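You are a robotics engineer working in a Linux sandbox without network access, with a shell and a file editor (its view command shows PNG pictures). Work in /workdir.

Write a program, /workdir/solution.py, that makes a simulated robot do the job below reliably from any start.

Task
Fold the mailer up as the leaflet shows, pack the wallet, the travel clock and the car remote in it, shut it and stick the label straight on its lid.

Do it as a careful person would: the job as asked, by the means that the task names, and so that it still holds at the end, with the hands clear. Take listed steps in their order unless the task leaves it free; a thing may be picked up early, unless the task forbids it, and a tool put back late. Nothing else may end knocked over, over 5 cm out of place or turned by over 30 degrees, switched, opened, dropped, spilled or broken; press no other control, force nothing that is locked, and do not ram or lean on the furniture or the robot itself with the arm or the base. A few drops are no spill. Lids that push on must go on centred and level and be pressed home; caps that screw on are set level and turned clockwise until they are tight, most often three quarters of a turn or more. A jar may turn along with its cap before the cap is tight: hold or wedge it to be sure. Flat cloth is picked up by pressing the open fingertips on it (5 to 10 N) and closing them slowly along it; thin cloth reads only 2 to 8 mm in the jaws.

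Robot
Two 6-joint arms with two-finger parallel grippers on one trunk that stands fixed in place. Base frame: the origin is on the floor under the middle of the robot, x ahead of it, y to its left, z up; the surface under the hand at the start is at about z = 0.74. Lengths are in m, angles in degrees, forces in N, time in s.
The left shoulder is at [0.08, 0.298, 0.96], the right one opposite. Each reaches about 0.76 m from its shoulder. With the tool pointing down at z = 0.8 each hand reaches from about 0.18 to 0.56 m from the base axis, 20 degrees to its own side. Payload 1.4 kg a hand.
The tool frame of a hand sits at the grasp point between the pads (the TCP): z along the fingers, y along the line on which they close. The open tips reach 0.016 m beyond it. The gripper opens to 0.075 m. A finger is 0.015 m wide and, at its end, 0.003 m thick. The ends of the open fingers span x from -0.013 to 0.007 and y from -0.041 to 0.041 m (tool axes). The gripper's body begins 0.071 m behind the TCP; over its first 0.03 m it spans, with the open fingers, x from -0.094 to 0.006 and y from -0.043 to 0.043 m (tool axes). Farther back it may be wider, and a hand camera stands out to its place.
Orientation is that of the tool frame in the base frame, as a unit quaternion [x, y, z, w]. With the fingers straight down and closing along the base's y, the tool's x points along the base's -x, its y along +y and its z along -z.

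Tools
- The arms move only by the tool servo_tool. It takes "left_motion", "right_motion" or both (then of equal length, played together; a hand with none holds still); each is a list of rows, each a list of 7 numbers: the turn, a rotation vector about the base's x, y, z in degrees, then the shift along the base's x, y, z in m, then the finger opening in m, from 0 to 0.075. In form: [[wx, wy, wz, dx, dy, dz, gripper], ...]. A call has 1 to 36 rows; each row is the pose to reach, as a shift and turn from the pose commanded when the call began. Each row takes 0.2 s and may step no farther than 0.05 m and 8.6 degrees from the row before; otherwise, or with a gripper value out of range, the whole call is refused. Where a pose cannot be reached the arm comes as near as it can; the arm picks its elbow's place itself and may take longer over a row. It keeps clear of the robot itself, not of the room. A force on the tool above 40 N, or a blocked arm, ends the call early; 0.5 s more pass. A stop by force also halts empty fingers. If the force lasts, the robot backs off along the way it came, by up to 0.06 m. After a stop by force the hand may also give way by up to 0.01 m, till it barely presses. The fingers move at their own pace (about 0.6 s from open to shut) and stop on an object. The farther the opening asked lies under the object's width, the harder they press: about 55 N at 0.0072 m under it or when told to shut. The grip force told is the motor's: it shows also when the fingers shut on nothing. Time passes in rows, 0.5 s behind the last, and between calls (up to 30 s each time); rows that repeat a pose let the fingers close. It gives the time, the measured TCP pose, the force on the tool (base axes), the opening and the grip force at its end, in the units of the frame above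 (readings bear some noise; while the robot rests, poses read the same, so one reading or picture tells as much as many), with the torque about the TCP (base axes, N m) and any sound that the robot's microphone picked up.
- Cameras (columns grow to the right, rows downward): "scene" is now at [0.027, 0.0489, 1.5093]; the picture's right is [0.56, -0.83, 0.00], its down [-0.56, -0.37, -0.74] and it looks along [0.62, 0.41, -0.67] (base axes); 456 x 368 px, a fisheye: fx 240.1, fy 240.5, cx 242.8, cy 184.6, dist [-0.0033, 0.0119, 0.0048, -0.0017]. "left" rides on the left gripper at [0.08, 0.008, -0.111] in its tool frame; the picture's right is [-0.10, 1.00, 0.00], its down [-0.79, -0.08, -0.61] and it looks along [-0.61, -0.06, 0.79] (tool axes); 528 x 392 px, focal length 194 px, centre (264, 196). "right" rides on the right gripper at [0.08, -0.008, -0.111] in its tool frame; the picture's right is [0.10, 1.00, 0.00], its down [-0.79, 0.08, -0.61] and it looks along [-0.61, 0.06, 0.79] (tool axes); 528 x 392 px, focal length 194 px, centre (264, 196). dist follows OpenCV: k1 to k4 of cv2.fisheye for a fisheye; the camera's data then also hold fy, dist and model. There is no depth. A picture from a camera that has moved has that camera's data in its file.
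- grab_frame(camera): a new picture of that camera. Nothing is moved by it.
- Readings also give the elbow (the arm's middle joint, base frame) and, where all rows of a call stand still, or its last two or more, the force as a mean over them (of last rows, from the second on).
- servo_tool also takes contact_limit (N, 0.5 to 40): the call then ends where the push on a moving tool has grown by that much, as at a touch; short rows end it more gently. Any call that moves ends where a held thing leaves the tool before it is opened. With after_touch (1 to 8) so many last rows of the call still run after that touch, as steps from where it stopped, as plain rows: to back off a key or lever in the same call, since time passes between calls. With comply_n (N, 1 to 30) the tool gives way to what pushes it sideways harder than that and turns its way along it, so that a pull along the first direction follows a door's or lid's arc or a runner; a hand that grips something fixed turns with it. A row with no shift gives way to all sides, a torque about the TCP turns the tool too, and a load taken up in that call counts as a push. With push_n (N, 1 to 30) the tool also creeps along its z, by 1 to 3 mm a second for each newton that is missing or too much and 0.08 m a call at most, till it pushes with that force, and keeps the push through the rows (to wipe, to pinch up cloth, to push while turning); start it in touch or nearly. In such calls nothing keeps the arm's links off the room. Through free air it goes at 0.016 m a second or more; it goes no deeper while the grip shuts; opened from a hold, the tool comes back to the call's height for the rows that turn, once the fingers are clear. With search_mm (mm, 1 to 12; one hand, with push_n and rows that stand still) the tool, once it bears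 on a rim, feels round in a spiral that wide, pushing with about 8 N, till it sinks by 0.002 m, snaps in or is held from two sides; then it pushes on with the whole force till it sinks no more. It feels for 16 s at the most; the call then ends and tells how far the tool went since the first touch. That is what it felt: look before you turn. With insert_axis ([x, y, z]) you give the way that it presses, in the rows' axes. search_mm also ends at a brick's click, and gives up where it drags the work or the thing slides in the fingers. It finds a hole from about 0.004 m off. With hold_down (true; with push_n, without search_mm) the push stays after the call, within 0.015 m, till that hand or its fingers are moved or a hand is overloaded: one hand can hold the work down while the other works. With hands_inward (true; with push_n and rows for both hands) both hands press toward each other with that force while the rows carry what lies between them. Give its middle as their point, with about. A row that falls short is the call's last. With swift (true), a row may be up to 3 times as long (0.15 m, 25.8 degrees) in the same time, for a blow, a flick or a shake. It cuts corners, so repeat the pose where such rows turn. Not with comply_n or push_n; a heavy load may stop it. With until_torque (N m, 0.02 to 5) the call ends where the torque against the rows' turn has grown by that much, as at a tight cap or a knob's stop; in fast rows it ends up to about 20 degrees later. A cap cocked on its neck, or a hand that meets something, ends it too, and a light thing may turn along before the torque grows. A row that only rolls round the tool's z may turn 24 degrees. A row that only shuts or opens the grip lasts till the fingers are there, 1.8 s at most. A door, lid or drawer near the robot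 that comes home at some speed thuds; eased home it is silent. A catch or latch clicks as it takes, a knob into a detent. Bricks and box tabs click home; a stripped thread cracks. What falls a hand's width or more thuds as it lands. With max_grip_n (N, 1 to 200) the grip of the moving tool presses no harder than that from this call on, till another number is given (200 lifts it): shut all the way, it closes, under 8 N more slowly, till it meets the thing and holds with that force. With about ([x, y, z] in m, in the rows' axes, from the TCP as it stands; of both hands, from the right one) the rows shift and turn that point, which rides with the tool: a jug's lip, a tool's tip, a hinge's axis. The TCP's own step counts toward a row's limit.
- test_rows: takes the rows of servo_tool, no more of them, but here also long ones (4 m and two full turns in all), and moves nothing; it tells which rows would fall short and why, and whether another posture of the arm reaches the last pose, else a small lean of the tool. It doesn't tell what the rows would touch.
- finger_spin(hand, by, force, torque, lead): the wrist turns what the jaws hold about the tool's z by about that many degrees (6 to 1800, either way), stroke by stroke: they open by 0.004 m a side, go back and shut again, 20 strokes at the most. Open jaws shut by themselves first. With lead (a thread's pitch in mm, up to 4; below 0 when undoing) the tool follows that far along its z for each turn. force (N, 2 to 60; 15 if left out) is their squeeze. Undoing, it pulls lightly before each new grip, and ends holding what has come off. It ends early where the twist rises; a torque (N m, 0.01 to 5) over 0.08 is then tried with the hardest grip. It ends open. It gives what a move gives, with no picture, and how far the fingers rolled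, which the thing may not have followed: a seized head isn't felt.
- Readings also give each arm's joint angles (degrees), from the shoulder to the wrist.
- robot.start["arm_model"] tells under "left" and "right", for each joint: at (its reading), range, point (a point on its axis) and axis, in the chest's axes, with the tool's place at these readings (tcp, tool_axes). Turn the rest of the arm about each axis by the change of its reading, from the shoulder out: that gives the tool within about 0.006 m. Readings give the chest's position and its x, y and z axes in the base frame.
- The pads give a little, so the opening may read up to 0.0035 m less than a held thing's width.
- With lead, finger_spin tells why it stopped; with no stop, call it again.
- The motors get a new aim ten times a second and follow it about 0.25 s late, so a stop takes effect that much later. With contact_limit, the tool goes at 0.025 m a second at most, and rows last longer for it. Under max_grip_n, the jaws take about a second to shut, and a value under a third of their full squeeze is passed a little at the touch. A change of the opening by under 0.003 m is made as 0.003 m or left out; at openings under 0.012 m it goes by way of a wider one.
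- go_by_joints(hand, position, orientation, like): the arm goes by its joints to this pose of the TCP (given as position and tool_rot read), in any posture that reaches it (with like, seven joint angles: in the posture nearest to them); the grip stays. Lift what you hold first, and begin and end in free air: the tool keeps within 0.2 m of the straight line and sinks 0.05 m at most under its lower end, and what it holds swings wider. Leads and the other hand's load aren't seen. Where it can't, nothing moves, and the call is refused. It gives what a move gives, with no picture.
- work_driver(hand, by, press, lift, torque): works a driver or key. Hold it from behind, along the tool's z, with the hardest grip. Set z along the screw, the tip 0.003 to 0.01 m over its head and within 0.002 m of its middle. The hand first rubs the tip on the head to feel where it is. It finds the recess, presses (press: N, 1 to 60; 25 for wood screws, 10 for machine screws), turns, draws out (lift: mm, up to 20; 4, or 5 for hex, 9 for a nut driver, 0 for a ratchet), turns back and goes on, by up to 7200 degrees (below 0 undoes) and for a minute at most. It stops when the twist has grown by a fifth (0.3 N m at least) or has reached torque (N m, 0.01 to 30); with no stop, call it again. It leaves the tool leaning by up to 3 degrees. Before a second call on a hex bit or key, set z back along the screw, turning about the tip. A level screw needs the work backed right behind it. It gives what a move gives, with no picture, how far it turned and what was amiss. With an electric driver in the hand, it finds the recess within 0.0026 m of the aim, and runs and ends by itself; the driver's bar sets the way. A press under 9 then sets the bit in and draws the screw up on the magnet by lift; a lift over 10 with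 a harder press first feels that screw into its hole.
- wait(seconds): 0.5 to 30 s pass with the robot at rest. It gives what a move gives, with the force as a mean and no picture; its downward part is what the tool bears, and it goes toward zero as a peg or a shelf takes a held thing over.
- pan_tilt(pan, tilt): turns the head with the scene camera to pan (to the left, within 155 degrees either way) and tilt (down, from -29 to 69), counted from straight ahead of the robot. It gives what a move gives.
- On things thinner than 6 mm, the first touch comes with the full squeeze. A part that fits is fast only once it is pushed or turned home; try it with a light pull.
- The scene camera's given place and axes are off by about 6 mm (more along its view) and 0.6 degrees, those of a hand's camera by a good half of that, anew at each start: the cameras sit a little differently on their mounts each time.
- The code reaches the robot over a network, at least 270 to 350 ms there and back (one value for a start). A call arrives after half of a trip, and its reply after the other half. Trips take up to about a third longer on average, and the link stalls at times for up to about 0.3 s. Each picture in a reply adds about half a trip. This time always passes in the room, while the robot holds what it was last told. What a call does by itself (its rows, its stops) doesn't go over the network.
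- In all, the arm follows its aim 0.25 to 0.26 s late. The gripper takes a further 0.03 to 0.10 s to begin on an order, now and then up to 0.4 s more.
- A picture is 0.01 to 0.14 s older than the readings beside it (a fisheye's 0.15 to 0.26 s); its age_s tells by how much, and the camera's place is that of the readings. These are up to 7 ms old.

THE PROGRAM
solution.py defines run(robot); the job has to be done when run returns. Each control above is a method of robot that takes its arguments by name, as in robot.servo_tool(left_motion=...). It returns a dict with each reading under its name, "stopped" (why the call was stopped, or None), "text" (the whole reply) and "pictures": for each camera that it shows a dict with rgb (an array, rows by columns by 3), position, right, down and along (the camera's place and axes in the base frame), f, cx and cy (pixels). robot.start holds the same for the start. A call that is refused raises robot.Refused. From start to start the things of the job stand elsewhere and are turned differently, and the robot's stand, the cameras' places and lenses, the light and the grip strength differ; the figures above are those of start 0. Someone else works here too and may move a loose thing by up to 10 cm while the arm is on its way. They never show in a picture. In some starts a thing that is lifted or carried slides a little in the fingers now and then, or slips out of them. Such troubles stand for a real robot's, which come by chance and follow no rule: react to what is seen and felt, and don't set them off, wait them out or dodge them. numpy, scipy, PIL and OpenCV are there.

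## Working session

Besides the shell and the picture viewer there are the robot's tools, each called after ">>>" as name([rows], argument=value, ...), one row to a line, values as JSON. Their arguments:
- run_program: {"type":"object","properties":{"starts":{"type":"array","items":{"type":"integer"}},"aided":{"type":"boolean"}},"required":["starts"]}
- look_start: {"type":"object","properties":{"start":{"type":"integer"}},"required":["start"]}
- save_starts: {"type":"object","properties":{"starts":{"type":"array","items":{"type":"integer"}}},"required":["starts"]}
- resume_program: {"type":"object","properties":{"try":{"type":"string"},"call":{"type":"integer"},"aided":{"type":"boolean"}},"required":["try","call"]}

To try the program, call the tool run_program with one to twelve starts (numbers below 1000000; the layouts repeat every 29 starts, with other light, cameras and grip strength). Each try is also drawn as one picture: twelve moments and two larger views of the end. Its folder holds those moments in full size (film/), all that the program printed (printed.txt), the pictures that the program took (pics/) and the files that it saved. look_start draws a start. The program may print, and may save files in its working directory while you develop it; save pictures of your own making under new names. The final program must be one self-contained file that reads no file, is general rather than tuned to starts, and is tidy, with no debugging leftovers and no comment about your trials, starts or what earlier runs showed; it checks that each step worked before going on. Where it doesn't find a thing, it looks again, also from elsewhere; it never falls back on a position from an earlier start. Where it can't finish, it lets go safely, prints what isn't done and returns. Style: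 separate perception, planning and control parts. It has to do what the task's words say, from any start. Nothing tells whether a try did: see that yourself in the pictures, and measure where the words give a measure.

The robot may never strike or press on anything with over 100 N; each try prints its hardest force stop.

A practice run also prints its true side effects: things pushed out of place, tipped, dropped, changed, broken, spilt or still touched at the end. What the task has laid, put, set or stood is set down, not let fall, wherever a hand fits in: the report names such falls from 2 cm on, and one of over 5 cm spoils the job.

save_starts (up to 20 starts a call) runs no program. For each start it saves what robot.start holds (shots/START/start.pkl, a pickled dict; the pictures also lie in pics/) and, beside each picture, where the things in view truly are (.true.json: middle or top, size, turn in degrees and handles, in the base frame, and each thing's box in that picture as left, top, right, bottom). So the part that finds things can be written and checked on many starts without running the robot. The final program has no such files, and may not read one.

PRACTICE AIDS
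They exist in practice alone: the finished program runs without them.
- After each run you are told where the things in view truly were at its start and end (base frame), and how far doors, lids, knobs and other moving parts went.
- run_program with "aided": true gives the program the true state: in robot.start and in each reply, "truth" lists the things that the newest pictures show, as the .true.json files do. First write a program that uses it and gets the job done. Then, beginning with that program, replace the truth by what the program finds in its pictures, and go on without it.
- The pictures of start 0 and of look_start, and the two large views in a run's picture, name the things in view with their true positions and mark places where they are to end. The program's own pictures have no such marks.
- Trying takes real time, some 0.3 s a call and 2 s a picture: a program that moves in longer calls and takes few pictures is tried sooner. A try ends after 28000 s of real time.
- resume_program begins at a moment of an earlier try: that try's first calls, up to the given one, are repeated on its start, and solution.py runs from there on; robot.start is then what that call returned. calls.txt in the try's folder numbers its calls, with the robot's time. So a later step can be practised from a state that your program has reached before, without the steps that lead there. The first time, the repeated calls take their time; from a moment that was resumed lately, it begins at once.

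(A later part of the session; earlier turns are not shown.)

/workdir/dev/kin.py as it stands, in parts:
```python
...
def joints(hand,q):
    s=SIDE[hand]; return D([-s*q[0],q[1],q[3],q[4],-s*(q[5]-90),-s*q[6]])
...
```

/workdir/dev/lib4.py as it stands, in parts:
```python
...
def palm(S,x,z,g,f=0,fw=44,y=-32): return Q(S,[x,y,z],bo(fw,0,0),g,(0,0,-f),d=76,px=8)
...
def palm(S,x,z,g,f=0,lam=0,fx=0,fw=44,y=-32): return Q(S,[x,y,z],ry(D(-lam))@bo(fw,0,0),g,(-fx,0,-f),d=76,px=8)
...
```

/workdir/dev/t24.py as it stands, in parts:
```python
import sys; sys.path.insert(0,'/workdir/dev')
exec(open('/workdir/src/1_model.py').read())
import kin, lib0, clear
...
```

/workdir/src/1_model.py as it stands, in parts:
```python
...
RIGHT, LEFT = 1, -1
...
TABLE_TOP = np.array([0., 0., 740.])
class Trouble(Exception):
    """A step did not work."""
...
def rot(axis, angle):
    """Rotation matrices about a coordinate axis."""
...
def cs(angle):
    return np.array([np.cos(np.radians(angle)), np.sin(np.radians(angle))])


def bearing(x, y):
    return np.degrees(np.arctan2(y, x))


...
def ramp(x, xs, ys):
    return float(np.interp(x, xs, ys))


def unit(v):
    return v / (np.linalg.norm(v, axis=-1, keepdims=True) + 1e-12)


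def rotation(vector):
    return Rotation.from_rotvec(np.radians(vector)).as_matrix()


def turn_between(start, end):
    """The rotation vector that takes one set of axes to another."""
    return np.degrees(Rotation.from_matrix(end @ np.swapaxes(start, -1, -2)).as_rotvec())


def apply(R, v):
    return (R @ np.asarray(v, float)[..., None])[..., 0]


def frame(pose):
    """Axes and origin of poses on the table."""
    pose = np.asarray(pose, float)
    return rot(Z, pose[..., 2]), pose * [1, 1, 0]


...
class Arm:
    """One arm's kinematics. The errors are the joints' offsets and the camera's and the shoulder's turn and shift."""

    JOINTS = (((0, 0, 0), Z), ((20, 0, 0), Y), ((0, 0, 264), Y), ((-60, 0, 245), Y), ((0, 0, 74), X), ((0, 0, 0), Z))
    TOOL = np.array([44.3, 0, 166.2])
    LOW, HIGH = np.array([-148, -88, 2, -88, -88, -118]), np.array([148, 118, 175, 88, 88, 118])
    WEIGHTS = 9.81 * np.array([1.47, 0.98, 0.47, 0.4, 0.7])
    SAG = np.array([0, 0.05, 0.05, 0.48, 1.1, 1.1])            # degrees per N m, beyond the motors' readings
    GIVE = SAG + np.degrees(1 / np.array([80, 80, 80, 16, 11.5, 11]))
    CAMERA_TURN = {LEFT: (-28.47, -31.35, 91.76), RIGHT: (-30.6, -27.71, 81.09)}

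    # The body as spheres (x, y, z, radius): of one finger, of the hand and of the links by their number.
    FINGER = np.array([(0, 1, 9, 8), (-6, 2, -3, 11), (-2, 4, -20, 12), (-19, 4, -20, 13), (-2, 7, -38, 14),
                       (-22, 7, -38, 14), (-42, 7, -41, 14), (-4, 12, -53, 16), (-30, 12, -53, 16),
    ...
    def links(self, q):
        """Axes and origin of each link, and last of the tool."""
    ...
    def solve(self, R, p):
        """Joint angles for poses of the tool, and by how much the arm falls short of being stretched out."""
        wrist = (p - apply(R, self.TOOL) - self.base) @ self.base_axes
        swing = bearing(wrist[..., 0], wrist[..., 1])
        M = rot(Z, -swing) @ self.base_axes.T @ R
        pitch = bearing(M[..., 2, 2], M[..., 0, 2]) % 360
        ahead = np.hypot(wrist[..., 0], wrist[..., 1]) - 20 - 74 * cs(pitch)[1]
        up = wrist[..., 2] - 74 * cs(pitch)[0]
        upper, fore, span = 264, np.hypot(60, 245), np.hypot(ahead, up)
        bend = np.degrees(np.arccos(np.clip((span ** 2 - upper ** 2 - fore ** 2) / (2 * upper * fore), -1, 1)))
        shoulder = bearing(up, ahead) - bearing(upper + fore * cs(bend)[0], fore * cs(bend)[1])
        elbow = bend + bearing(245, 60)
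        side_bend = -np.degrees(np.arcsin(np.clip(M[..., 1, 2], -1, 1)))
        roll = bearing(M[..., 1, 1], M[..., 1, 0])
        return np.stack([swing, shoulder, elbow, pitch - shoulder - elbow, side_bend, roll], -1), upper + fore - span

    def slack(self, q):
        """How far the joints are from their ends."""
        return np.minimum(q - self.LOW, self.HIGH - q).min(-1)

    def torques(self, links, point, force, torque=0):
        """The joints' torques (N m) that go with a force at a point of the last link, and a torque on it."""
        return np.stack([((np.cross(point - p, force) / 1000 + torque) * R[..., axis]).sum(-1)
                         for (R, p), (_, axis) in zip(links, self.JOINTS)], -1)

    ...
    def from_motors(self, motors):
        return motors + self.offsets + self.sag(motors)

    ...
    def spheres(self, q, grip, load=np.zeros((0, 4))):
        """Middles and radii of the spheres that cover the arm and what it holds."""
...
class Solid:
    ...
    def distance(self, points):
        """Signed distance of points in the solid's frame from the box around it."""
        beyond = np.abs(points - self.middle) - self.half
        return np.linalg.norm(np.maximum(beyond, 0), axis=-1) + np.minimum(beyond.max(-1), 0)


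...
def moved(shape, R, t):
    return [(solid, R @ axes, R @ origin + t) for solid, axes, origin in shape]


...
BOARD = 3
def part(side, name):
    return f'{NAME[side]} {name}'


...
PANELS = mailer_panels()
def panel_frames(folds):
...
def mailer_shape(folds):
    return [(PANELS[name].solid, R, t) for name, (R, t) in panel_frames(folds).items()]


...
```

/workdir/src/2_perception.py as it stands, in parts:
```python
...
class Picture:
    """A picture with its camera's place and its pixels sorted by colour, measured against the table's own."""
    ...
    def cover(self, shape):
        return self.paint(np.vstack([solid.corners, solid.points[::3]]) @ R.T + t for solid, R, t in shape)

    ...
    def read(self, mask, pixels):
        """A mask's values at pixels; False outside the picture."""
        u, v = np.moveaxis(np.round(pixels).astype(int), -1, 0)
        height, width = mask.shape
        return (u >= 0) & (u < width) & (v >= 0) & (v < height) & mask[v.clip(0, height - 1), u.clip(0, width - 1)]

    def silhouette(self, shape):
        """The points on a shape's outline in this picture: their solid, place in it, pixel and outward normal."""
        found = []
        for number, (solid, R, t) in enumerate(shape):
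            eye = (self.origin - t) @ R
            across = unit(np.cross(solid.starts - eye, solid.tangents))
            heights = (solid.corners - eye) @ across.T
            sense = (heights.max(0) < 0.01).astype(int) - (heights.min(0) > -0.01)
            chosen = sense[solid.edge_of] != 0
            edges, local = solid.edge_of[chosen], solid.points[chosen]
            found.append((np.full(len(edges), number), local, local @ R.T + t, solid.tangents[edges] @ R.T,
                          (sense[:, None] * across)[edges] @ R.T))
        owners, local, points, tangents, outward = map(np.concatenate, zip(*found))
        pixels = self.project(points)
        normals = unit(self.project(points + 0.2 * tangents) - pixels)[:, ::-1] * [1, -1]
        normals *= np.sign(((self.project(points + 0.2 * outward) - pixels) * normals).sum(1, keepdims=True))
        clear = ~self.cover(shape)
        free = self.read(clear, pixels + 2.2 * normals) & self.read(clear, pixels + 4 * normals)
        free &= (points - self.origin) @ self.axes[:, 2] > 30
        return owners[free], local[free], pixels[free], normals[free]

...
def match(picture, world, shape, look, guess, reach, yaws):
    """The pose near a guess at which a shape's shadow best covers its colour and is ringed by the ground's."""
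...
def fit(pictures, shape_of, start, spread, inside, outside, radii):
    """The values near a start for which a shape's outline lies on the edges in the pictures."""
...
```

View /workdir/v/a.png

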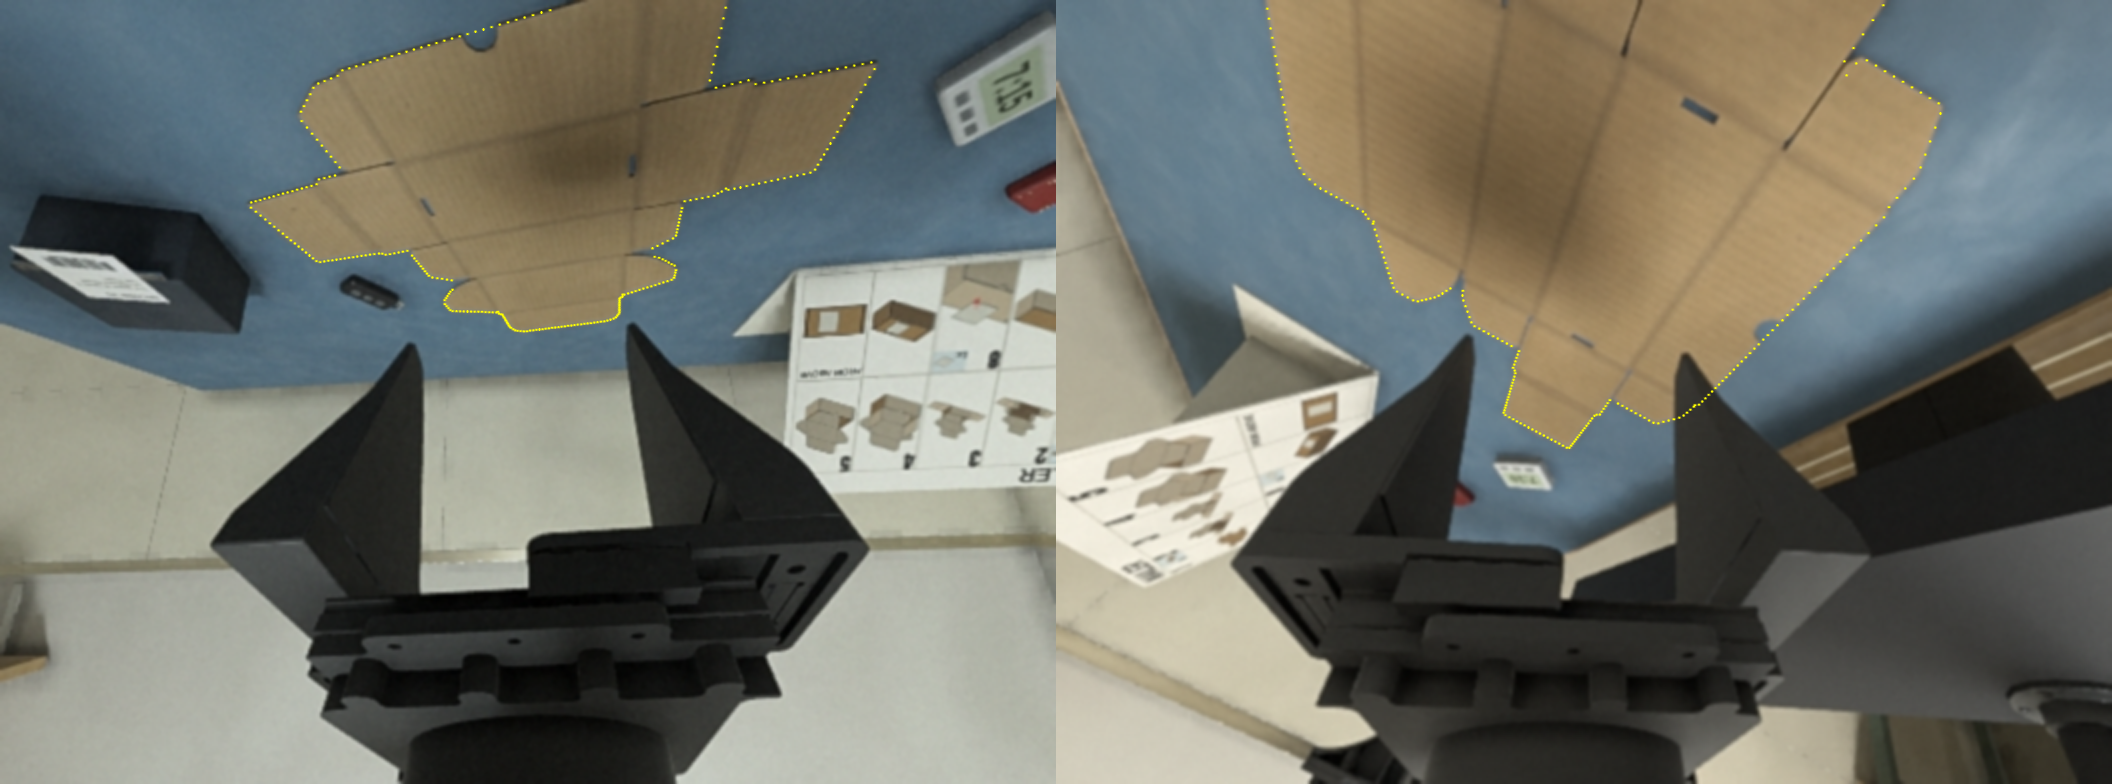

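```bash
cd /workdir/src; python3 - <<'E'
import re
s=open('1_model.py').read()
s=s.replace('''        """Joint angles for poses of the tool, and by how much the arm falls short of being stretched out."""''','''        """Joint angles for poses of the tool. Where a pose is too far, the elbow comes out beyond its limit."""''')
s=s.replace("side_bend, roll], -1), upper + fore - span","side_bend, roll], -1)")
s=s.replace("np.array([-148, -88, 2, -88, -88, -118])","np.array([-148, -88, 20, -88, -88, -118])")
open('1_model.py','w').write(s)
s=open('2_perception.py').read()
s=s.replace('''            edges, local = solid.edge_of[chosen], solid.points[chosen]
''','''            edges, local = solid.edge_of[chosen], solid.points[chosen]
            if solid.half[2] <= BOARD / 2:      # a board's cut edge is dark: the edge that shows is its near face's
                local[:, 2] = solid.middle[2] + np.copysign(solid.half[2], eye[2])
''')
s=s.replace("free = self.read(clear, pixels + 2.2 * normals) & self.read(clear, pixels + 4 * normals)","free = self.read(clear, pixels + 2.8 * normals) & self.read(clear, pixels + 4.5 * normals)")
s+='''

# How a thing looks: its colour and the ground's for finding it, and the layers on the two sides of its outline.
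Look = namedtuple('Look', 'colour ground inside outside period')
LOOKS = {'mailer': Look('card', 'table', 'card', 'table', 360),
         'wallet': Look('red', 'ground', 'thing', 'ground', 180),
         'clock': Look('pale', 'ground', 'thing', 'ground', 180),
         'remote': Look('dark', 'ground', 'thing', 'ground', 180),
         'feeder': Look('thing', 'ground', 'thing', 'ground', 90),
         'leaflet': Look('pale', 'table', 'thing', 'table', 360),
         'label': Look('white', 'not white', 'white', 'not white', 180)}
Sighting = namedtuple('Sighting', 'camera motors axes origin weight placing')


class Calibration:
    """The errors of both arms and of the scene camera, worked out from sightings of the flat blank."""

    ARM_SPREAD = np.r_[0.7, 1, 1, 1.5, 1.5, 3, [0.25] * 3, [3.5] * 3, [0.5] * 3, [5] * 3]
    SCENE_SPREAD = np.r_[[0.6] * 3, 6, 6, 9]
    HAND_NOISE, SCENE_NOISE = np.r_[[0.05] * 3, [0.3] * 3], np.r_[[0.01] * 3, [0.1] * 3]

    def __init__(self):
        self.errors = np.zeros(42)
        self.placings = []
        self.sightings = []

    def arm(self, side, errors=None):
        errors = self.errors if errors is None else errors
        return Arm(side, errors[:18] if side == RIGHT else errors[18:36])

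    def scene(self, axes, origin, errors=None):
        errors = self.errors if errors is None else errors
        return axes @ rotation(errors[36:39]), origin + axes @ errors[39:42]

    def add(self, picture, camera, state):
        """Measures a camera's place from the blank. state holds the arm's motor angles or the scene camera's place."""
        pose, origin = self.placings[-1], picture.origin
        blank = moved(mailer_shape({}), *frame(pose))

        def seen_from(shift):
            back = rotation(shift[:3]).T
            return moved(blank, back, origin - back @ (origin + shift[3:]))

        first = not any(s.camera == camera for s in self.sightings)
        radii = (8, 5, 3, 3) if camera == 'scene' else (40, 28, 18, 10, 5, 3, 3) if first else (24, 14, 8, 4, 3)
        found = fit([picture], seen_from, np.zeros(6), [4] * 3 + [15] * 3, 'card', 'table', radii)
        if found.count < 70 or found.share < 0.6:
            return False
        R, t = frame(pose)
        noise = self.SCENE_NOISE if camera == 'scene' else self.HAND_NOISE
        weight = np.linalg.cholesky(np.linalg.inv(0.5 * found.covariance + np.diag(noise ** 2))).T
        self.sightings.append(Sighting(camera, state, R.T @ rotation(found.values[:3]) @ picture.axes,
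                                       R.T @ (origin + found.values[3:] - t), weight, len(self.placings) - 1))
        return True

    def misfits(self, values):
        """How far each sighting lies from what the errors and the blank's placings predict, in spreads."""
        placings, misfits = values[42:].reshape(-1, 3), np.zeros((len(self.sightings), 6))
        for camera in {s.camera for s in self.sightings}:
            numbers = [n for n, s in enumerate(self.sightings) if s.camera == camera]
            _, states, axes, origins, weights, placing = zip(*(self.sightings[n] for n in numbers))
            if camera == 'scene':
                own_axes, own_origins = self.scene(*map(np.array, zip(*states)), values)
            else:
                arm = self.arm(camera, values)
                own_axes, own_origins = arm.camera(arm.from_motors(np.array(states)))
            R, t = frame(placings[list(placing)])
            gaps = np.hstack([turn_between(R @ np.array(axes), own_axes), own_origins - apply(R, origins) - t])
            misfits[numbers] = apply(np.array(weights), gaps)
        return misfits

    def solve(self):
        spread = np.r_[self.ARM_SPREAD, self.ARM_SPREAD, self.SCENE_SPREAD]
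        values = least_squares(lambda v: np.r_[self.misfits(v).ravel(), v[:42] / spread],
                               np.r_[self.errors, np.ravel(self.placings)], loss='soft_l1', f_scale=2.5, max_nfev=8).x
        self.errors, self.placings = values[:42], list(values[42:].reshape(-1, 3))
        return np.sqrt(np.mean(self.misfits(values) ** 2))


class Eyes:
    """Takes pictures and keeps the world up to date with them. A camera is 'scene' or a hand's side."""

    def __init__(self, rig, world):
        self.rig, self.world = rig, world
        self.calibration = Calibration()
        self.tints = {}

    def take(self, camera):
        """A new picture, and the state of the camera from which its place was reckoned."""
        shot = self.rig.grab(camera)
        if camera == 'scene':
            u, _, v = np.linalg.svd(np.array([shot['right'], shot['down'], shot['along']]).T)
            state = u @ v, 1000 * np.array(shot['position']) - TABLE_TOP
            place = self.calibration.scene(*state)
        else:
            hand = self.rig.hands[camera]
            state = hand.bent_motors()
            place = hand.arm.camera(hand.arm.from_motors(state))
        arms = [np.concatenate(parts) for parts in zip(*(hand.spheres() for hand in self.rig.hands.values()))]
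        picture = Picture(shot, *place, arms, self.tints.get(camera))
        self.tints[camera] = picture.tint
        return picture, state

    def pictures(self, *cameras):
        return [self.take(camera)[0] for camera in cameras]

    def calibrate(self, camera):
        picture, state = self.take(camera)
        if not self.calibration.add(picture, camera, state):
            return False
        self.misfit = self.calibration.solve()
        for side, hand in self.rig.hands.items():
            hand.arm = self.calibration.arm(side)
        self.world.poses['mailer'] = self.calibration.placings[-1]
        return True

    def search(self, name, picture, guess=(500, 0, 0), reach=(400, 760), turn=180, step=10):
        """The coarse pose of a thing near a guess, or None."""
        shape, look, pose = self.world.shape(name, (0, 0, 0)), LOOKS[name], np.array(guess, float)
        turn = min(turn, look.period / 2)
        pose, _ = match(picture, self.world, shape, look, pose, np.array(reach), pose[2] + np.arange(-turn, turn + 1, step))
        pose, score = match(picture, self.world, shape, look, pose, np.array([40, 40]), pose[2] + step * np.arange(-1, 1.1, 0.25))
        self.score = score
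        return pose if score > 0.3 else None

    def refine(self, name, pictures, guess, radii=(8, 5, 3), spread=(12, 12, 10)):
        look = LOOKS[name]
        return fit(pictures, lambda pose: self.world.shape(name, pose), guess, spread, look.inside, look.outside, radii)

    def scan_fold(self, pictures, name, angles):
        """Sets a fold to the angle at which the mailer covers most card and least table in the pictures."""
        R, t = frame(self.world.poses['mailer'])
        worth = [p.layers['card'].astype(float) - p.layers['table'] for p in pictures]
        sizes = [np.sum((p.origin - t) ** 2) / np.prod(p.focal) for p in pictures]
        scores = []
        for angle in angles:
            shape = moved(mailer_shape({**self.world.folds, name: angle}), R, t)
            scores.append(sum(size * w[p.cover(shape)].sum() for p, w, size in zip(pictures, worth, sizes))
                          - 0.5 * abs(angle - self.world.folds[name]))
        self.world.folds[name] = float(angles[int(np.argmax(scores))])

    def fit_mailer(self, pictures, loose, radii, spread=(8, 8, 4)):
        """Fits the mailer's pose and its loose folds to the pictures."""
        world = self.world

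        def shape_of(values):
            return moved(mailer_shape({**world.folds, **dict(zip(loose, values[3:]))}), *frame(values[:3]))

        start = np.r_[world.poses['mailer'], [world.folds[name] for name in loose]]
        return fit(pictures, shape_of, start, np.r_[spread, [4] * len(loose)], 'card', 'table', radii)
'''
open('2_perception.py','w').write(s)
E
cat > 3_planning.py <<'E'


# ======================================================================================================================
# Planning
# ======================================================================================================================

def stance(forward, lean=0, yaw=0, heading=0):
    """Tool axes. With all angles 0 the fingers point down and close along x, and the camera is toward -y. The tool is
    turned by yaw, leant to +x, its tips are swung to +y, and the whole is turned by heading."""
    return rot(Z, heading) @ rot(X, forward) @ rot(Y, lean) @ rot(Z, yaw + 90) @ np.diag([-1., 1, -1])


class Aim:
    """A waypoint of a hand: where a point of the tool is to be, the tool's axes, the opening and the force to exert.

    The tool's point lies between the tips, or on the inner face of finger 1 or -1, edge toward the camera and depth
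    behind the tips. The way to it is made at pace mm a row, and it is held for dwell rows.
    """

    def __init__(self, point, axes, grip=0, force=(0, 0, 0), finger=0, edge=0, depth=0, torque=(0, 0, 0), pace=10, dwell=0):
        self.point, self.axes, self.grip = np.array(point, float), axes, grip
        self.force, self.torque = np.array(force, float), np.array(torque, float)
        self.at = np.array([edge, finger * grip / 2, 16 - depth], float)
        self.pace, self.dwell = pace, dwell

    def but(self, **changes):
        changed = copy.copy(self)
        changed.__dict__.update(changes)
        return changed

    def shifted(self, shift, **changes):
        return self.but(point=self.point + shift, **changes)

    def for_side(self, side):
        """The same waypoint for the right hand, and its mirror image for the left."""
        mirror, swap = np.array([side, 1, 1]), np.array([1, side, 1])
        return self.but(point=mirror * self.point, axes=mirror[:, None] * self.axes * swap, at=swap * self.at,
                        force=mirror * self.force, torque=side * mirror * self.torque)

    def placed(self, pose):
        R, t = frame(pose)
        return self.but(point=apply(R, self.point) + t, axes=R @ self.axes, force=apply(R, self.force),
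                        torque=apply(R, self.torque))

    @property
    def tool(self):
        return self.axes, self.point - apply(self.axes, self.at)


def placed(aims, side, pose):
    return [aim.for_side(side).placed(pose) for aim in aims]


def sweep(make, start, stop, step=5, pace=10, dwell=0):
    """The waypoints that a function makes for evenly spaced values."""
    values = np.linspace(start, stop, int(np.ceil(abs(stop - start) / step)) + 1)
    return [make(value).but(pace=pace, dwell=dwell * (value == stop)) for value in values]


# ---- Room and routes -------------------------------------------------------------------------------------------------

def clearance(middles, radii, shape):
    """How far sets of spheres keep from a shape."""
    return np.min([(solid.distance((middles - t) @ R) - radii).min(-1) for solid, R, t in shape], axis=0)


def room_for(arm, aim, obstacles):
    """The room (mm) that waypoints leave to the obstacles and to the ends of the arm's joints."""
    q = arm.solve(*aim.tool)
    pushed = q + arm.GIVE * arm.torques(arm.links(q), aim.point, aim.force, aim.torque)
    return np.minimum(3 * np.minimum(arm.slack(q), arm.slack(pushed)), clearance(*arm.spheres(q, aim.grip), obstacles))


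def find_route(start, goal, samples, room, weights, margin):
    """The shortest way over sample points on which room() keeps a margin, or what it has near the two ends."""
    ends = np.array([start, goal], float)
    allowed = np.minimum(room(ends) - 2, margin)

    def free(points):
        return room(points) >= np.minimum(margin, (allowed + 0.12 * cdist(points * weights, ends * weights)).min(1))

    def passable(a, b):
        return free(np.linspace(a, b, 3 + int(np.linalg.norm((b - a) * weights) / 12))).all()

    if passable(*ends):
        return ends
    nodes = np.vstack([ends, samples[free(samples)]])
    lengths = cdist(nodes * weights, nodes * weights) + 40
    checked = set()
    for _ in range(400):
        _, previous = dijkstra(lengths, indices=1, return_predecessors=True)
        if previous[0] < 0:
            break
        route = [0]
        while route[-1] != 1:
            route.append(previous[route[-1]])
        for a, b in zip(route, route[1:]):
            if (a, b) not in checked and not passable(nodes[a], nodes[b]):
                lengths[a, b] = lengths[b, a] = np.inf
                break
            checked.add((a, b))
        else:
            return nodes[route]
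    return None


def arm_route(hand, goal, grip, obstacles, other):
    """Joint angles by way of which a hand gets to a goal, clear of the obstacles, the table and the other arm."""
    other_middles, other_radii = other.spheres()

    def room(q):
        middles, radii = hand.arm.spheres(q, grip, hand.load)
        apart = cdist(middles.reshape(-1, 3), other_middles).reshape(*middles.shape[:2], -1) - other_radii
        own = np.linalg.norm(middles[:, 19:, None] - middles[:, None, :5], axis=-1) - radii[:5]
        return np.min([clearance(middles, radii, obstacles), (middles[..., 2] - radii).min(1), 8 * hand.arm.slack(q),
                       (apart.min(2) - radii).min(1), (own.min(2) - radii[19:]).min(1)], axis=0)

    random = np.random.default_rng(0)
    for margin, scatter in ((22, 14), (14, 22), (8, 10), (3, 18)):
        share = np.clip(random.uniform(-0.3, 1.3, (400, 1)), 0, 1)
        samples = hand.q + share * (goal - hand.q) + random.normal(0, scatter, (400, 6)) * random.uniform(0.3, 1.3, (400, 1))
        route = find_route(hand.q, goal, samples, room, np.array([7, 7, 6, 3.5, 3.5, 1.5]), margin)
        if route is not None:
            return route
    raise Trouble('a hand finds no free way')


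# ---- Manoeuvres ------------------------------------------------------------------------------------------------------
# Each is a list of waypoints in the mailer's frame, written for the right hand. It begins in free air. A hold ends
# holding and is left by running it backward; the others end in free air.

def hold_far_outer_wall(press=16):
    def down(z):
        return Aim((-142, 10, z), stance(10, 35), edge=5)

    return [down(50), down(3), down(3).but(force=np.array([-3., 0, -press]), dwell=1)]


def prise_inner_wall(push=8):
    """A fingertip bears on the cut edge of the flat inner wall and takes it up by friction."""
    def edge(x, z, inward=0, down=0, **timing):
        return Aim((x, -22, z), stance(10, 10), 25, (-inward, 0, -down), finger=-1, edge=5, **timing)

    def arc(angle, radius=70.2, effort=1):
        c, s = cs(angle)
        along, across = effort * ramp(angle, [30, 70], [push, 4]), effort * min(1.7, 0.16 * angle)
        return Aim((176 + radius * c, -22, 0.5 + radius * s), stance(10, 10 + 0.1 * angle), 25,
                   (-along * c - across * s, 0, across * c - along * s), finger=-1, edge=5)

    return [edge(256, 60), edge(256, 10), edge(256, 1), edge(256, 1, 0, 1.5, dwell=1), edge(249, 0, 2, 1.5, pace=3),
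            edge(246, 0, 4, 3, pace=3, dwell=1), edge(246, 0, push, 3, dwell=4),
            *sweep(arc, 4, 40, 4, pace=4), *sweep(arc, 45, 100, pace=6, dwell=3),
            arc(100, effort=0), arc(100, 95, 0), Aim((215, -22, 115), stance(10, 10), 25, pace=15)]


def on_inner_wall(angle, forward=0, grip=0, radius=48, press=0, tilt=0, shift=(0, 0, 0), **timing):
    """The jaws round the inner wall, with the base tilted about its front (tilt > 0) or back hinge."""
    c, s = cs(angle)
    hinge, T = np.array([0, -49 if tilt > 0 else 49, 1.5]), rot(X, tilt)
    point = T @ ([175 + radius * c, 0, 2 + radius * s] - hinge) + hinge + shift
    return Aim(point, T @ rot(Y, 90 - angle) @ stance(forward), grip, (0, 0, -press), depth=16, **timing)


def hold_inner_wall(angle, upright=90, press=2):
    return [on_inner_wall(angle, grip=30, radius=110), on_inner_wall(angle, grip=30, dwell=3), on_inner_wall(angle, dwell=3),
            *sweep(lambda a: on_inner_wall(a, press=2), angle + 2, upright), on_inner_wall(upright, press=press, dwell=1)]


TILTS = {'front': (80, -25, 0.4), 'back': (-75, 45, -0.6)}     # the tilt, the hands' lead and the slide per degree


def regrip_inner_wall(before, after):
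    return [on_inner_wall(90, before, dwell=1), on_inner_wall(90, before, 12, dwell=2),
            on_inner_wall(90, after, 12, dwell=2), on_inner_wall(90, after, dwell=3)]


def tilt_base(wall):
    """Both hands tip the base over a long wall's hinge, which breaks that crease."""
    peak, lead, slide = TILTS[wall]

    def at(tilt, press):
        return on_inner_wall(90, lead, press=press, tilt=tilt, shift=(0, slide * abs(tilt) * np.sign(peak) ** 2, 0) if peak > 0
                             else (0, -slide * abs(tilt), 0))

    return [at(0, 0), *sweep(lambda t: at(t, 5), peak / 16, peak, dwell=3), *sweep(lambda t: at(t, 2), peak * 15 / 16, 0)]


def push_front_wall(angle, peak, x=-50):
    """The shut fingertips push the front wall over from behind."""
    def at(a, effort=1, off=0):
        c, s = cs(a)
        force = effort * ramp(a, [40, 80, 145], [0.5, 3, 3.5])
        if a < 90:
            return Aim((x, -52 - 72 * c - 1.5 * s - off, 72 * s - 13.5), stance(18, 15, 90), force=(0, force, 0))
        return Aim((x, -49 - 57 * c - 4.5 * s, 1.5 + 57 * s - 3 * c), stance(18, 15, 90), force=(0, force * s, force * c))

    first = at(angle, 0, 15)
    return [first.shifted((0, 0, 85 - first.point[2])), first, at(angle, 0), *sweep(at, angle + 5, peak, pace=6, dwell=3),
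            *sweep(lambda a: at(a, 0), peak - 5, 70, 10), Aim((x, -90, 130), stance(18, 15, 90), pace=20)]


def push_back_wall(angle, peak):
    """One finger, reaching in from the side behind the lid, pushes lid and back wall over."""
    def at(a, effort=1, x=62, off=0):
        c, s = cs(a)
        normal = np.array([0, -s, c])
        along = stance(ramp(a, [35, 90, 130, 155], [25, 0, 5, -8]), ramp(a, [35, 90, 145], [55, 55, 35]))[:, 2]
        closing = np.array([0, -cs(min(a, 135))[1], cs(min(a, 135))[0]])
        closing = unit(closing - along * (along @ closing))
        gap = 1.5 + off + (83 - x) * max(0, -along @ normal) / abs(along[0])
        return Aim(np.array([x, 49 + 192 * c, 1.5 + 192 * s]) - gap * normal, np.stack([np.cross(closing, along), closing, along], 1),
                   50, effort * ramp(a, [35, 80, 145], [0.3, 1.2, 1.3]) * normal, finger=-1)

    return [at(angle, 0, 125, 16), at(angle, 0, off=16), at(angle, 0), *sweep(at, angle + 5, peak, pace=12, dwell=3),
            *sweep(lambda a: at(a, 0), peak - 5, 80, pace=15), at(80, 0, off=20), at(80, 0, 170, 20).but(pace=20)]


def hold_front_wall(angle, press=16):
    def at(a, grip, up=0, down=0, **timing):
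        c, s = cs(a)
        return Aim((38 + up / 2, -49 - (32 + up) * c, 1.5 + (32 + up) * s), rot(X, 90 - a) @ stance(0, 28, 90), grip,
                   (0, 0, -down), **timing)

    return [at(angle, 30, 110, pace=20), at(angle, 30, dwell=3), at(angle, 0, dwell=3), at(90, 0, down=min(press, 4)),
            at(90, 0, down=press, dwell=1)]


def shut_tips():
    depth = np.arange(0, 50, 1.5)
    front, back = np.interp(depth, [0, 56], [-7, -52]), np.interp(depth, [0, 76], [6, 10])
    thickness = np.interp(depth, [0, 20, 40, 55], [3, 7, 12, 18])
    return np.concatenate([np.stack([x, k * thickness, -depth], 1) for x in (front, back, (front + back) / 2) for k in (1, -1)])


def behind_panel(name, folds, spot, axes, force=0., off=0., inward=0.):
    """The shut fingers just touching a panel's outer face near a spot of the flat blank."""
    R, t = panel_frames(folds)[name]
    skin = shut_tips() @ axes.T @ R
    outline = np.float32(PANELS[name].solid.outline)
    over = np.array([cv2.pointPolygonTest(outline, tuple(map(float, p)), False) > 0 for p in skin[:, :2] + spot])
    over[0] = True
    return Aim(R @ [*spot, -skin[over, 2].max() - off] + t, axes, force=force * R[:, 2] - inward * R[:, 0])


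def fold_ear(wall, wall_angle, peak):
    """The shut fingers push an ear round from behind, past its place, as it springs back."""
    def at(a, effort=1, out=37, up=38, off=0):
        force = effort * ramp(a, [0, 15, 150], [0, 1.8, 2.8])
        give = 0.18 * force * cs(a)[0] * up if wall_angle < 85 else 0
        if wall == 'front':
            axes = stance(*(ramp(a, [0, 60, 150], ys) for ys in ([28, 32, 25], [30, 30, 52], [-45, -45, -25])))
            spot, inward = (95 + out, -49 - up), 0
        else:
            axes = stance(50, ramp(a, [0, 20, 110, 150], [30, 24, 26, 12]), ramp(a, [0, 20, 60, 110, 150], [-38, -30, -30, -15, 0]))
            spot, inward = (95 + out, 49 + up), effort * ramp(a, [0, 10, 30, 50], [0, 1.5, 1.5, 0])
        ear = part(RIGHT, f'{wall} ear')
        return behind_panel(ear, {wall: wall_angle + give, ear: a}, spot, axes, force, off, inward)

    if wall == 'front':
        approach = [at(0, up=100, off=15), at(0, off=12)]
    else:
        approach = [Aim((200, 60, 110), stance(50, 30, -38)), at(0, 0, 60, 50, 14).but(pace=20), at(0, 0, off=4).but(dwell=2)]
    return [*approach, *sweep(at, 5, peak, pace=5, dwell=3), *sweep(lambda a: at(a, 0), peak - 8, 70, 10),
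            at(70, 0, up=100, off=10)]


def hoist_side(inner):
    """The jaws take the inner wall and draw the outer wall up by it, which breaks the outer wall's crease."""
    def at(outer, fold, grip=0, push=0, radius=48, **timing):
        (c, s), (c2, s2) = cs(outer), cs(outer + fold)
        return Aim((98 + 77 * c + radius * c2, 0, 2 + 77 * s + radius * s2), rot(Y, 90 - outer - fold) @ stance(35), grip,
                   (-push * c, 0, -push * s), depth=16, **timing)

    return [at(0, inner, 30, radius=110), at(0, inner, 30, dwell=2), at(0, inner, dwell=3),
            *sweep(lambda a: at(0, a), inner + 3, 80), *sweep(lambda a: at(a, 80), 5, 20),
            *sweep(lambda a: at(a, 100 - a, push=3), 25, 70, dwell=3),
            *sweep(lambda a: at(a, ramp(a, [35, 65], [50, 35])), 65, 35), at(35, 50, 30, dwell=3), at(35, 50, 30, radius=110, pace=20)]


def on_roll(z, grip, press=0, x=95, swing=0, heel=0, **timing):
    """The palm on the rolled-over side, a finger each side of it. heel is the inner tip's push against the palm."""
    axes = rot(Y, -swing) @ stance(44)
    return Aim((x, -32, z), axes, grip, (0, 0, -press), edge=8, depth=76, torque=np.cross(axes @ [-0.008, 0, 0.073], (heel, 0, 0)),
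               **timing)


def roll_side():
    """The open jaws catch outer and inner wall as a V, stand it up and close it."""
    def fork(x, z, lean, grip=75, force=(0, 0, 0), y=5, **timing):
        return Aim((x, y, z), rot(Y, lean) @ stance(36), grip, force, finger=1, **timing)

    def vee(outer, fold, height, push):
        up, inward = cs(outer), cs(outer + 90)
        top = [98, 1.5] + 72 * up + 6 * cs(outer + ramp(fold, [105, 170], [12, 55]))
        inner_tip = top + 48 * cs(outer + fold) + 2 * cs(outer + fold - 90)
        across = [98, 1.5] + height * up - 1.5 * inward - inner_tip
        return fork(*inner_tip, -bearing(*across), np.hypot(*across), (push * inward[0], 0, push * inward[1]),
                    ramp(fold, [105, 170], [5, 10]))

    return [fork(200, 150, 30, 20), fork(197, 90, 30, 20, pace=20, dwell=2), fork(170, 94, 40, 45, pace=6),
            fork(134, 97, 50, force=(-1, 0, 0), pace=6), fork(112, 83, 50, force=(-1, 0, -1), pace=6, dwell=2),
            vee(45, 105, 66, 1).but(pace=6, dwell=4),
            *sweep(lambda a: vee(a, ramp(a, [45, 65], [105, 98]), ramp(a, [45, 70], [66, 55]), 2), 50, 90, pace=5, dwell=2),
            *sweep(lambda f: vee(90, f, ramp(f, [100, 165], [55, 29]), 1), 105, 165, pace=4, dwell=3), on_roll(88, 16, dwell=3)]


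def lean_on_roll(press):
    """The palm presses the roll down while the inner finger alone leans on the inner wall."""
    return [on_roll(84, 26, x=97), on_roll(76, 26, x=97, pace=5), on_roll(75, 26, 10, 97, pace=5, dwell=2),
            on_roll(75, 26, 10, 96, 8, 6, dwell=2), on_roll(75, 26, press, 96, 8, 10, dwell=2)]


def leave_roll():
    return [on_roll(78, 26, x=96, dwell=1), on_roll(90, 26), on_roll(170, 26, pace=20).shifted((0, -28, 0))]


def on_tuck(grip, press=0, up=0, angle=0, **timing):
    c, s = cs(angle)
    return Aim((45 + up, 49 - (32 + up) * s, 167.5 + (32 + up) * c), rot(X, angle) @ stance(0, 50, 90), grip, (0, 0, -press), **timing)


def hold_tuck():
    return [on_tuck(30, up=50, pace=20), on_tuck(30, dwell=3), on_tuck(0, dwell=3), on_tuck(0, 8, dwell=1)]


def fold_wing(peak):
    def at(a, effort=1, out=48, up=55, off=0):
        marks = [0, 40, 100, 160]
        axes = stance(0, ramp(a, marks, [42, 48, 52, 65]), 30, ramp(a, marks, [-22, -25, -30, -50]))
        wing = part(RIGHT, 'wing')
        return behind_panel(wing, {'back': 90, wing: a}, (87 + out, 120 + up), axes, effort * ramp(a, [0, 15, 160], [0, 3.5, 3]), off)

    return [Aim((210, 70, 170), stance(0, 45, 30, -25)), at(0, 0, 90, off=20).but(pace=20), at(0, 0, off=12).but(pace=20),
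            *sweep(at, 5, peak, pace=6, dwell=3), *sweep(lambda a: at(a, 0), peak - 10, 80, 10), at(80, 0, off=20),
            at(80, 0, up=120, off=70)]


def hold_wing(angle):
    c, s = cs(angle)
    axes = rot(Z, 90 - angle) @ stance(55)
    at = Aim((87 + 42 * c, 49 - 42 * s, 124.5), axes, dwell=3)
    return [at.shifted(-90 * axes[:, 2], grip=25, dwell=0, pace=20), at.but(grip=25), at, at.but(force=np.array([0., 0, -2]), dwell=1)]


def crease_tuck():
    """From the hold on the tuck flap, bends it forward and lets go."""
    return [*sweep(lambda a: on_tuck(0, 6, angle=a), 0, 70, pace=8, dwell=2), *sweep(lambda a: on_tuck(0, angle=a), 65, 45, pace=8),
            on_tuck(30, angle=45, dwell=2), on_tuck(30, up=55, angle=45, pace=20), on_tuck(75, up=55, angle=20, pace=20)]


def lid_points(lid, tuck, on_flap, on_lid):
    """(y, z) of two points on the outer faces of the tuck flap and of the lid, so far from the crease between them."""
    crease = np.array([49, 72.5]) + 95 * cs(lid + 90)
    return crease + on_flap * cs(lid + tuck + 90) + 1.5 * cs(lid + tuck), crease - on_lid * cs(lid + 90) + 1.5 * cs(lid)


def across_lid(point, forward, grip, force, finger=1, lean=25):
    return Aim((0, *point), rot(X, forward) @ stance(0, lean, 90), grip, (0, *force), finger=finger, edge=5, pace=8)


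def push_tuck(angle, effort=1., off=0, radius=42):
    """The front finger on the tuck flap, the other behind the lid."""
    c, s = cs(angle)
    point = lid_points(0, angle, radius, 0)[0] + [ramp(angle, [50, 90], [2, 0]), 0] + off * cs(angle)
    force = effort * ramp(angle, [38, 70], [1, 5.5])
    return across_lid(point, ramp(angle, [60, 115], [0, -8]), 75, (-0.8 * force * c, -force * s), lean=ramp(angle, [35, 100], [52, 48]))


def fold_tuck():
    return [push_tuck(15, 0, 20, 85).but(pace=20), push_tuck(38, 0, 15).but(pace=20, dwell=2), *sweep(push_tuck, 40, 140, pace=8, dwell=3),
            *sweep(lambda a: push_tuck(a, 0), 130, 80, 10, pace=8), push_tuck(80, 0, 8, 34).but(dwell=2),
            *sweep(lambda a: push_tuck(a, ramp(a, [80, 120], [0, 0.5]), radius=34), 80, 115, pace=8, dwell=2)]


def clasp_lid(lid, wider=0, push=0):
    """The jaws round the V of lid and tuck flap."""
    on_flap, on_lid = lid_points(lid, 122, 34, 22)
    across = on_lid - on_flap
    return across_lid(on_flap, bearing(*across), np.hypot(*across) + wider, (0.3 * push, -push - ramp(lid, [0, 20], [0, 4])),
                      lean=ramp(lid, [5, 50], [48, 28]))


def push_lid(lid, press, forward=0, grip=60):
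    return across_lid(lid_points(lid, 0, 0, 24)[1], forward, grip, (0, -press), finger=-1)
E
python3 - <<'E'
s=open('/workdir/src/3_planning.py').read()
s=s.replace("""TILTS = {'front': (80, -25, 0.4), 'back': (-75, 45, -0.6)}""","""TILTS = {'front': (80, -25, 0.4), 'back': (-75, 45, 0.6)}""")
s=s.replace("""shift=(0, slide * abs(tilt) * np.sign(peak) ** 2, 0) if peak > 0
                             else (0, -slide * abs(tilt), 0))""","""shift=(0, slide * tilt, 0))""")
open('/workdir/src/3_planning.py','w').write(s)
E
```

```text
(no output)
```

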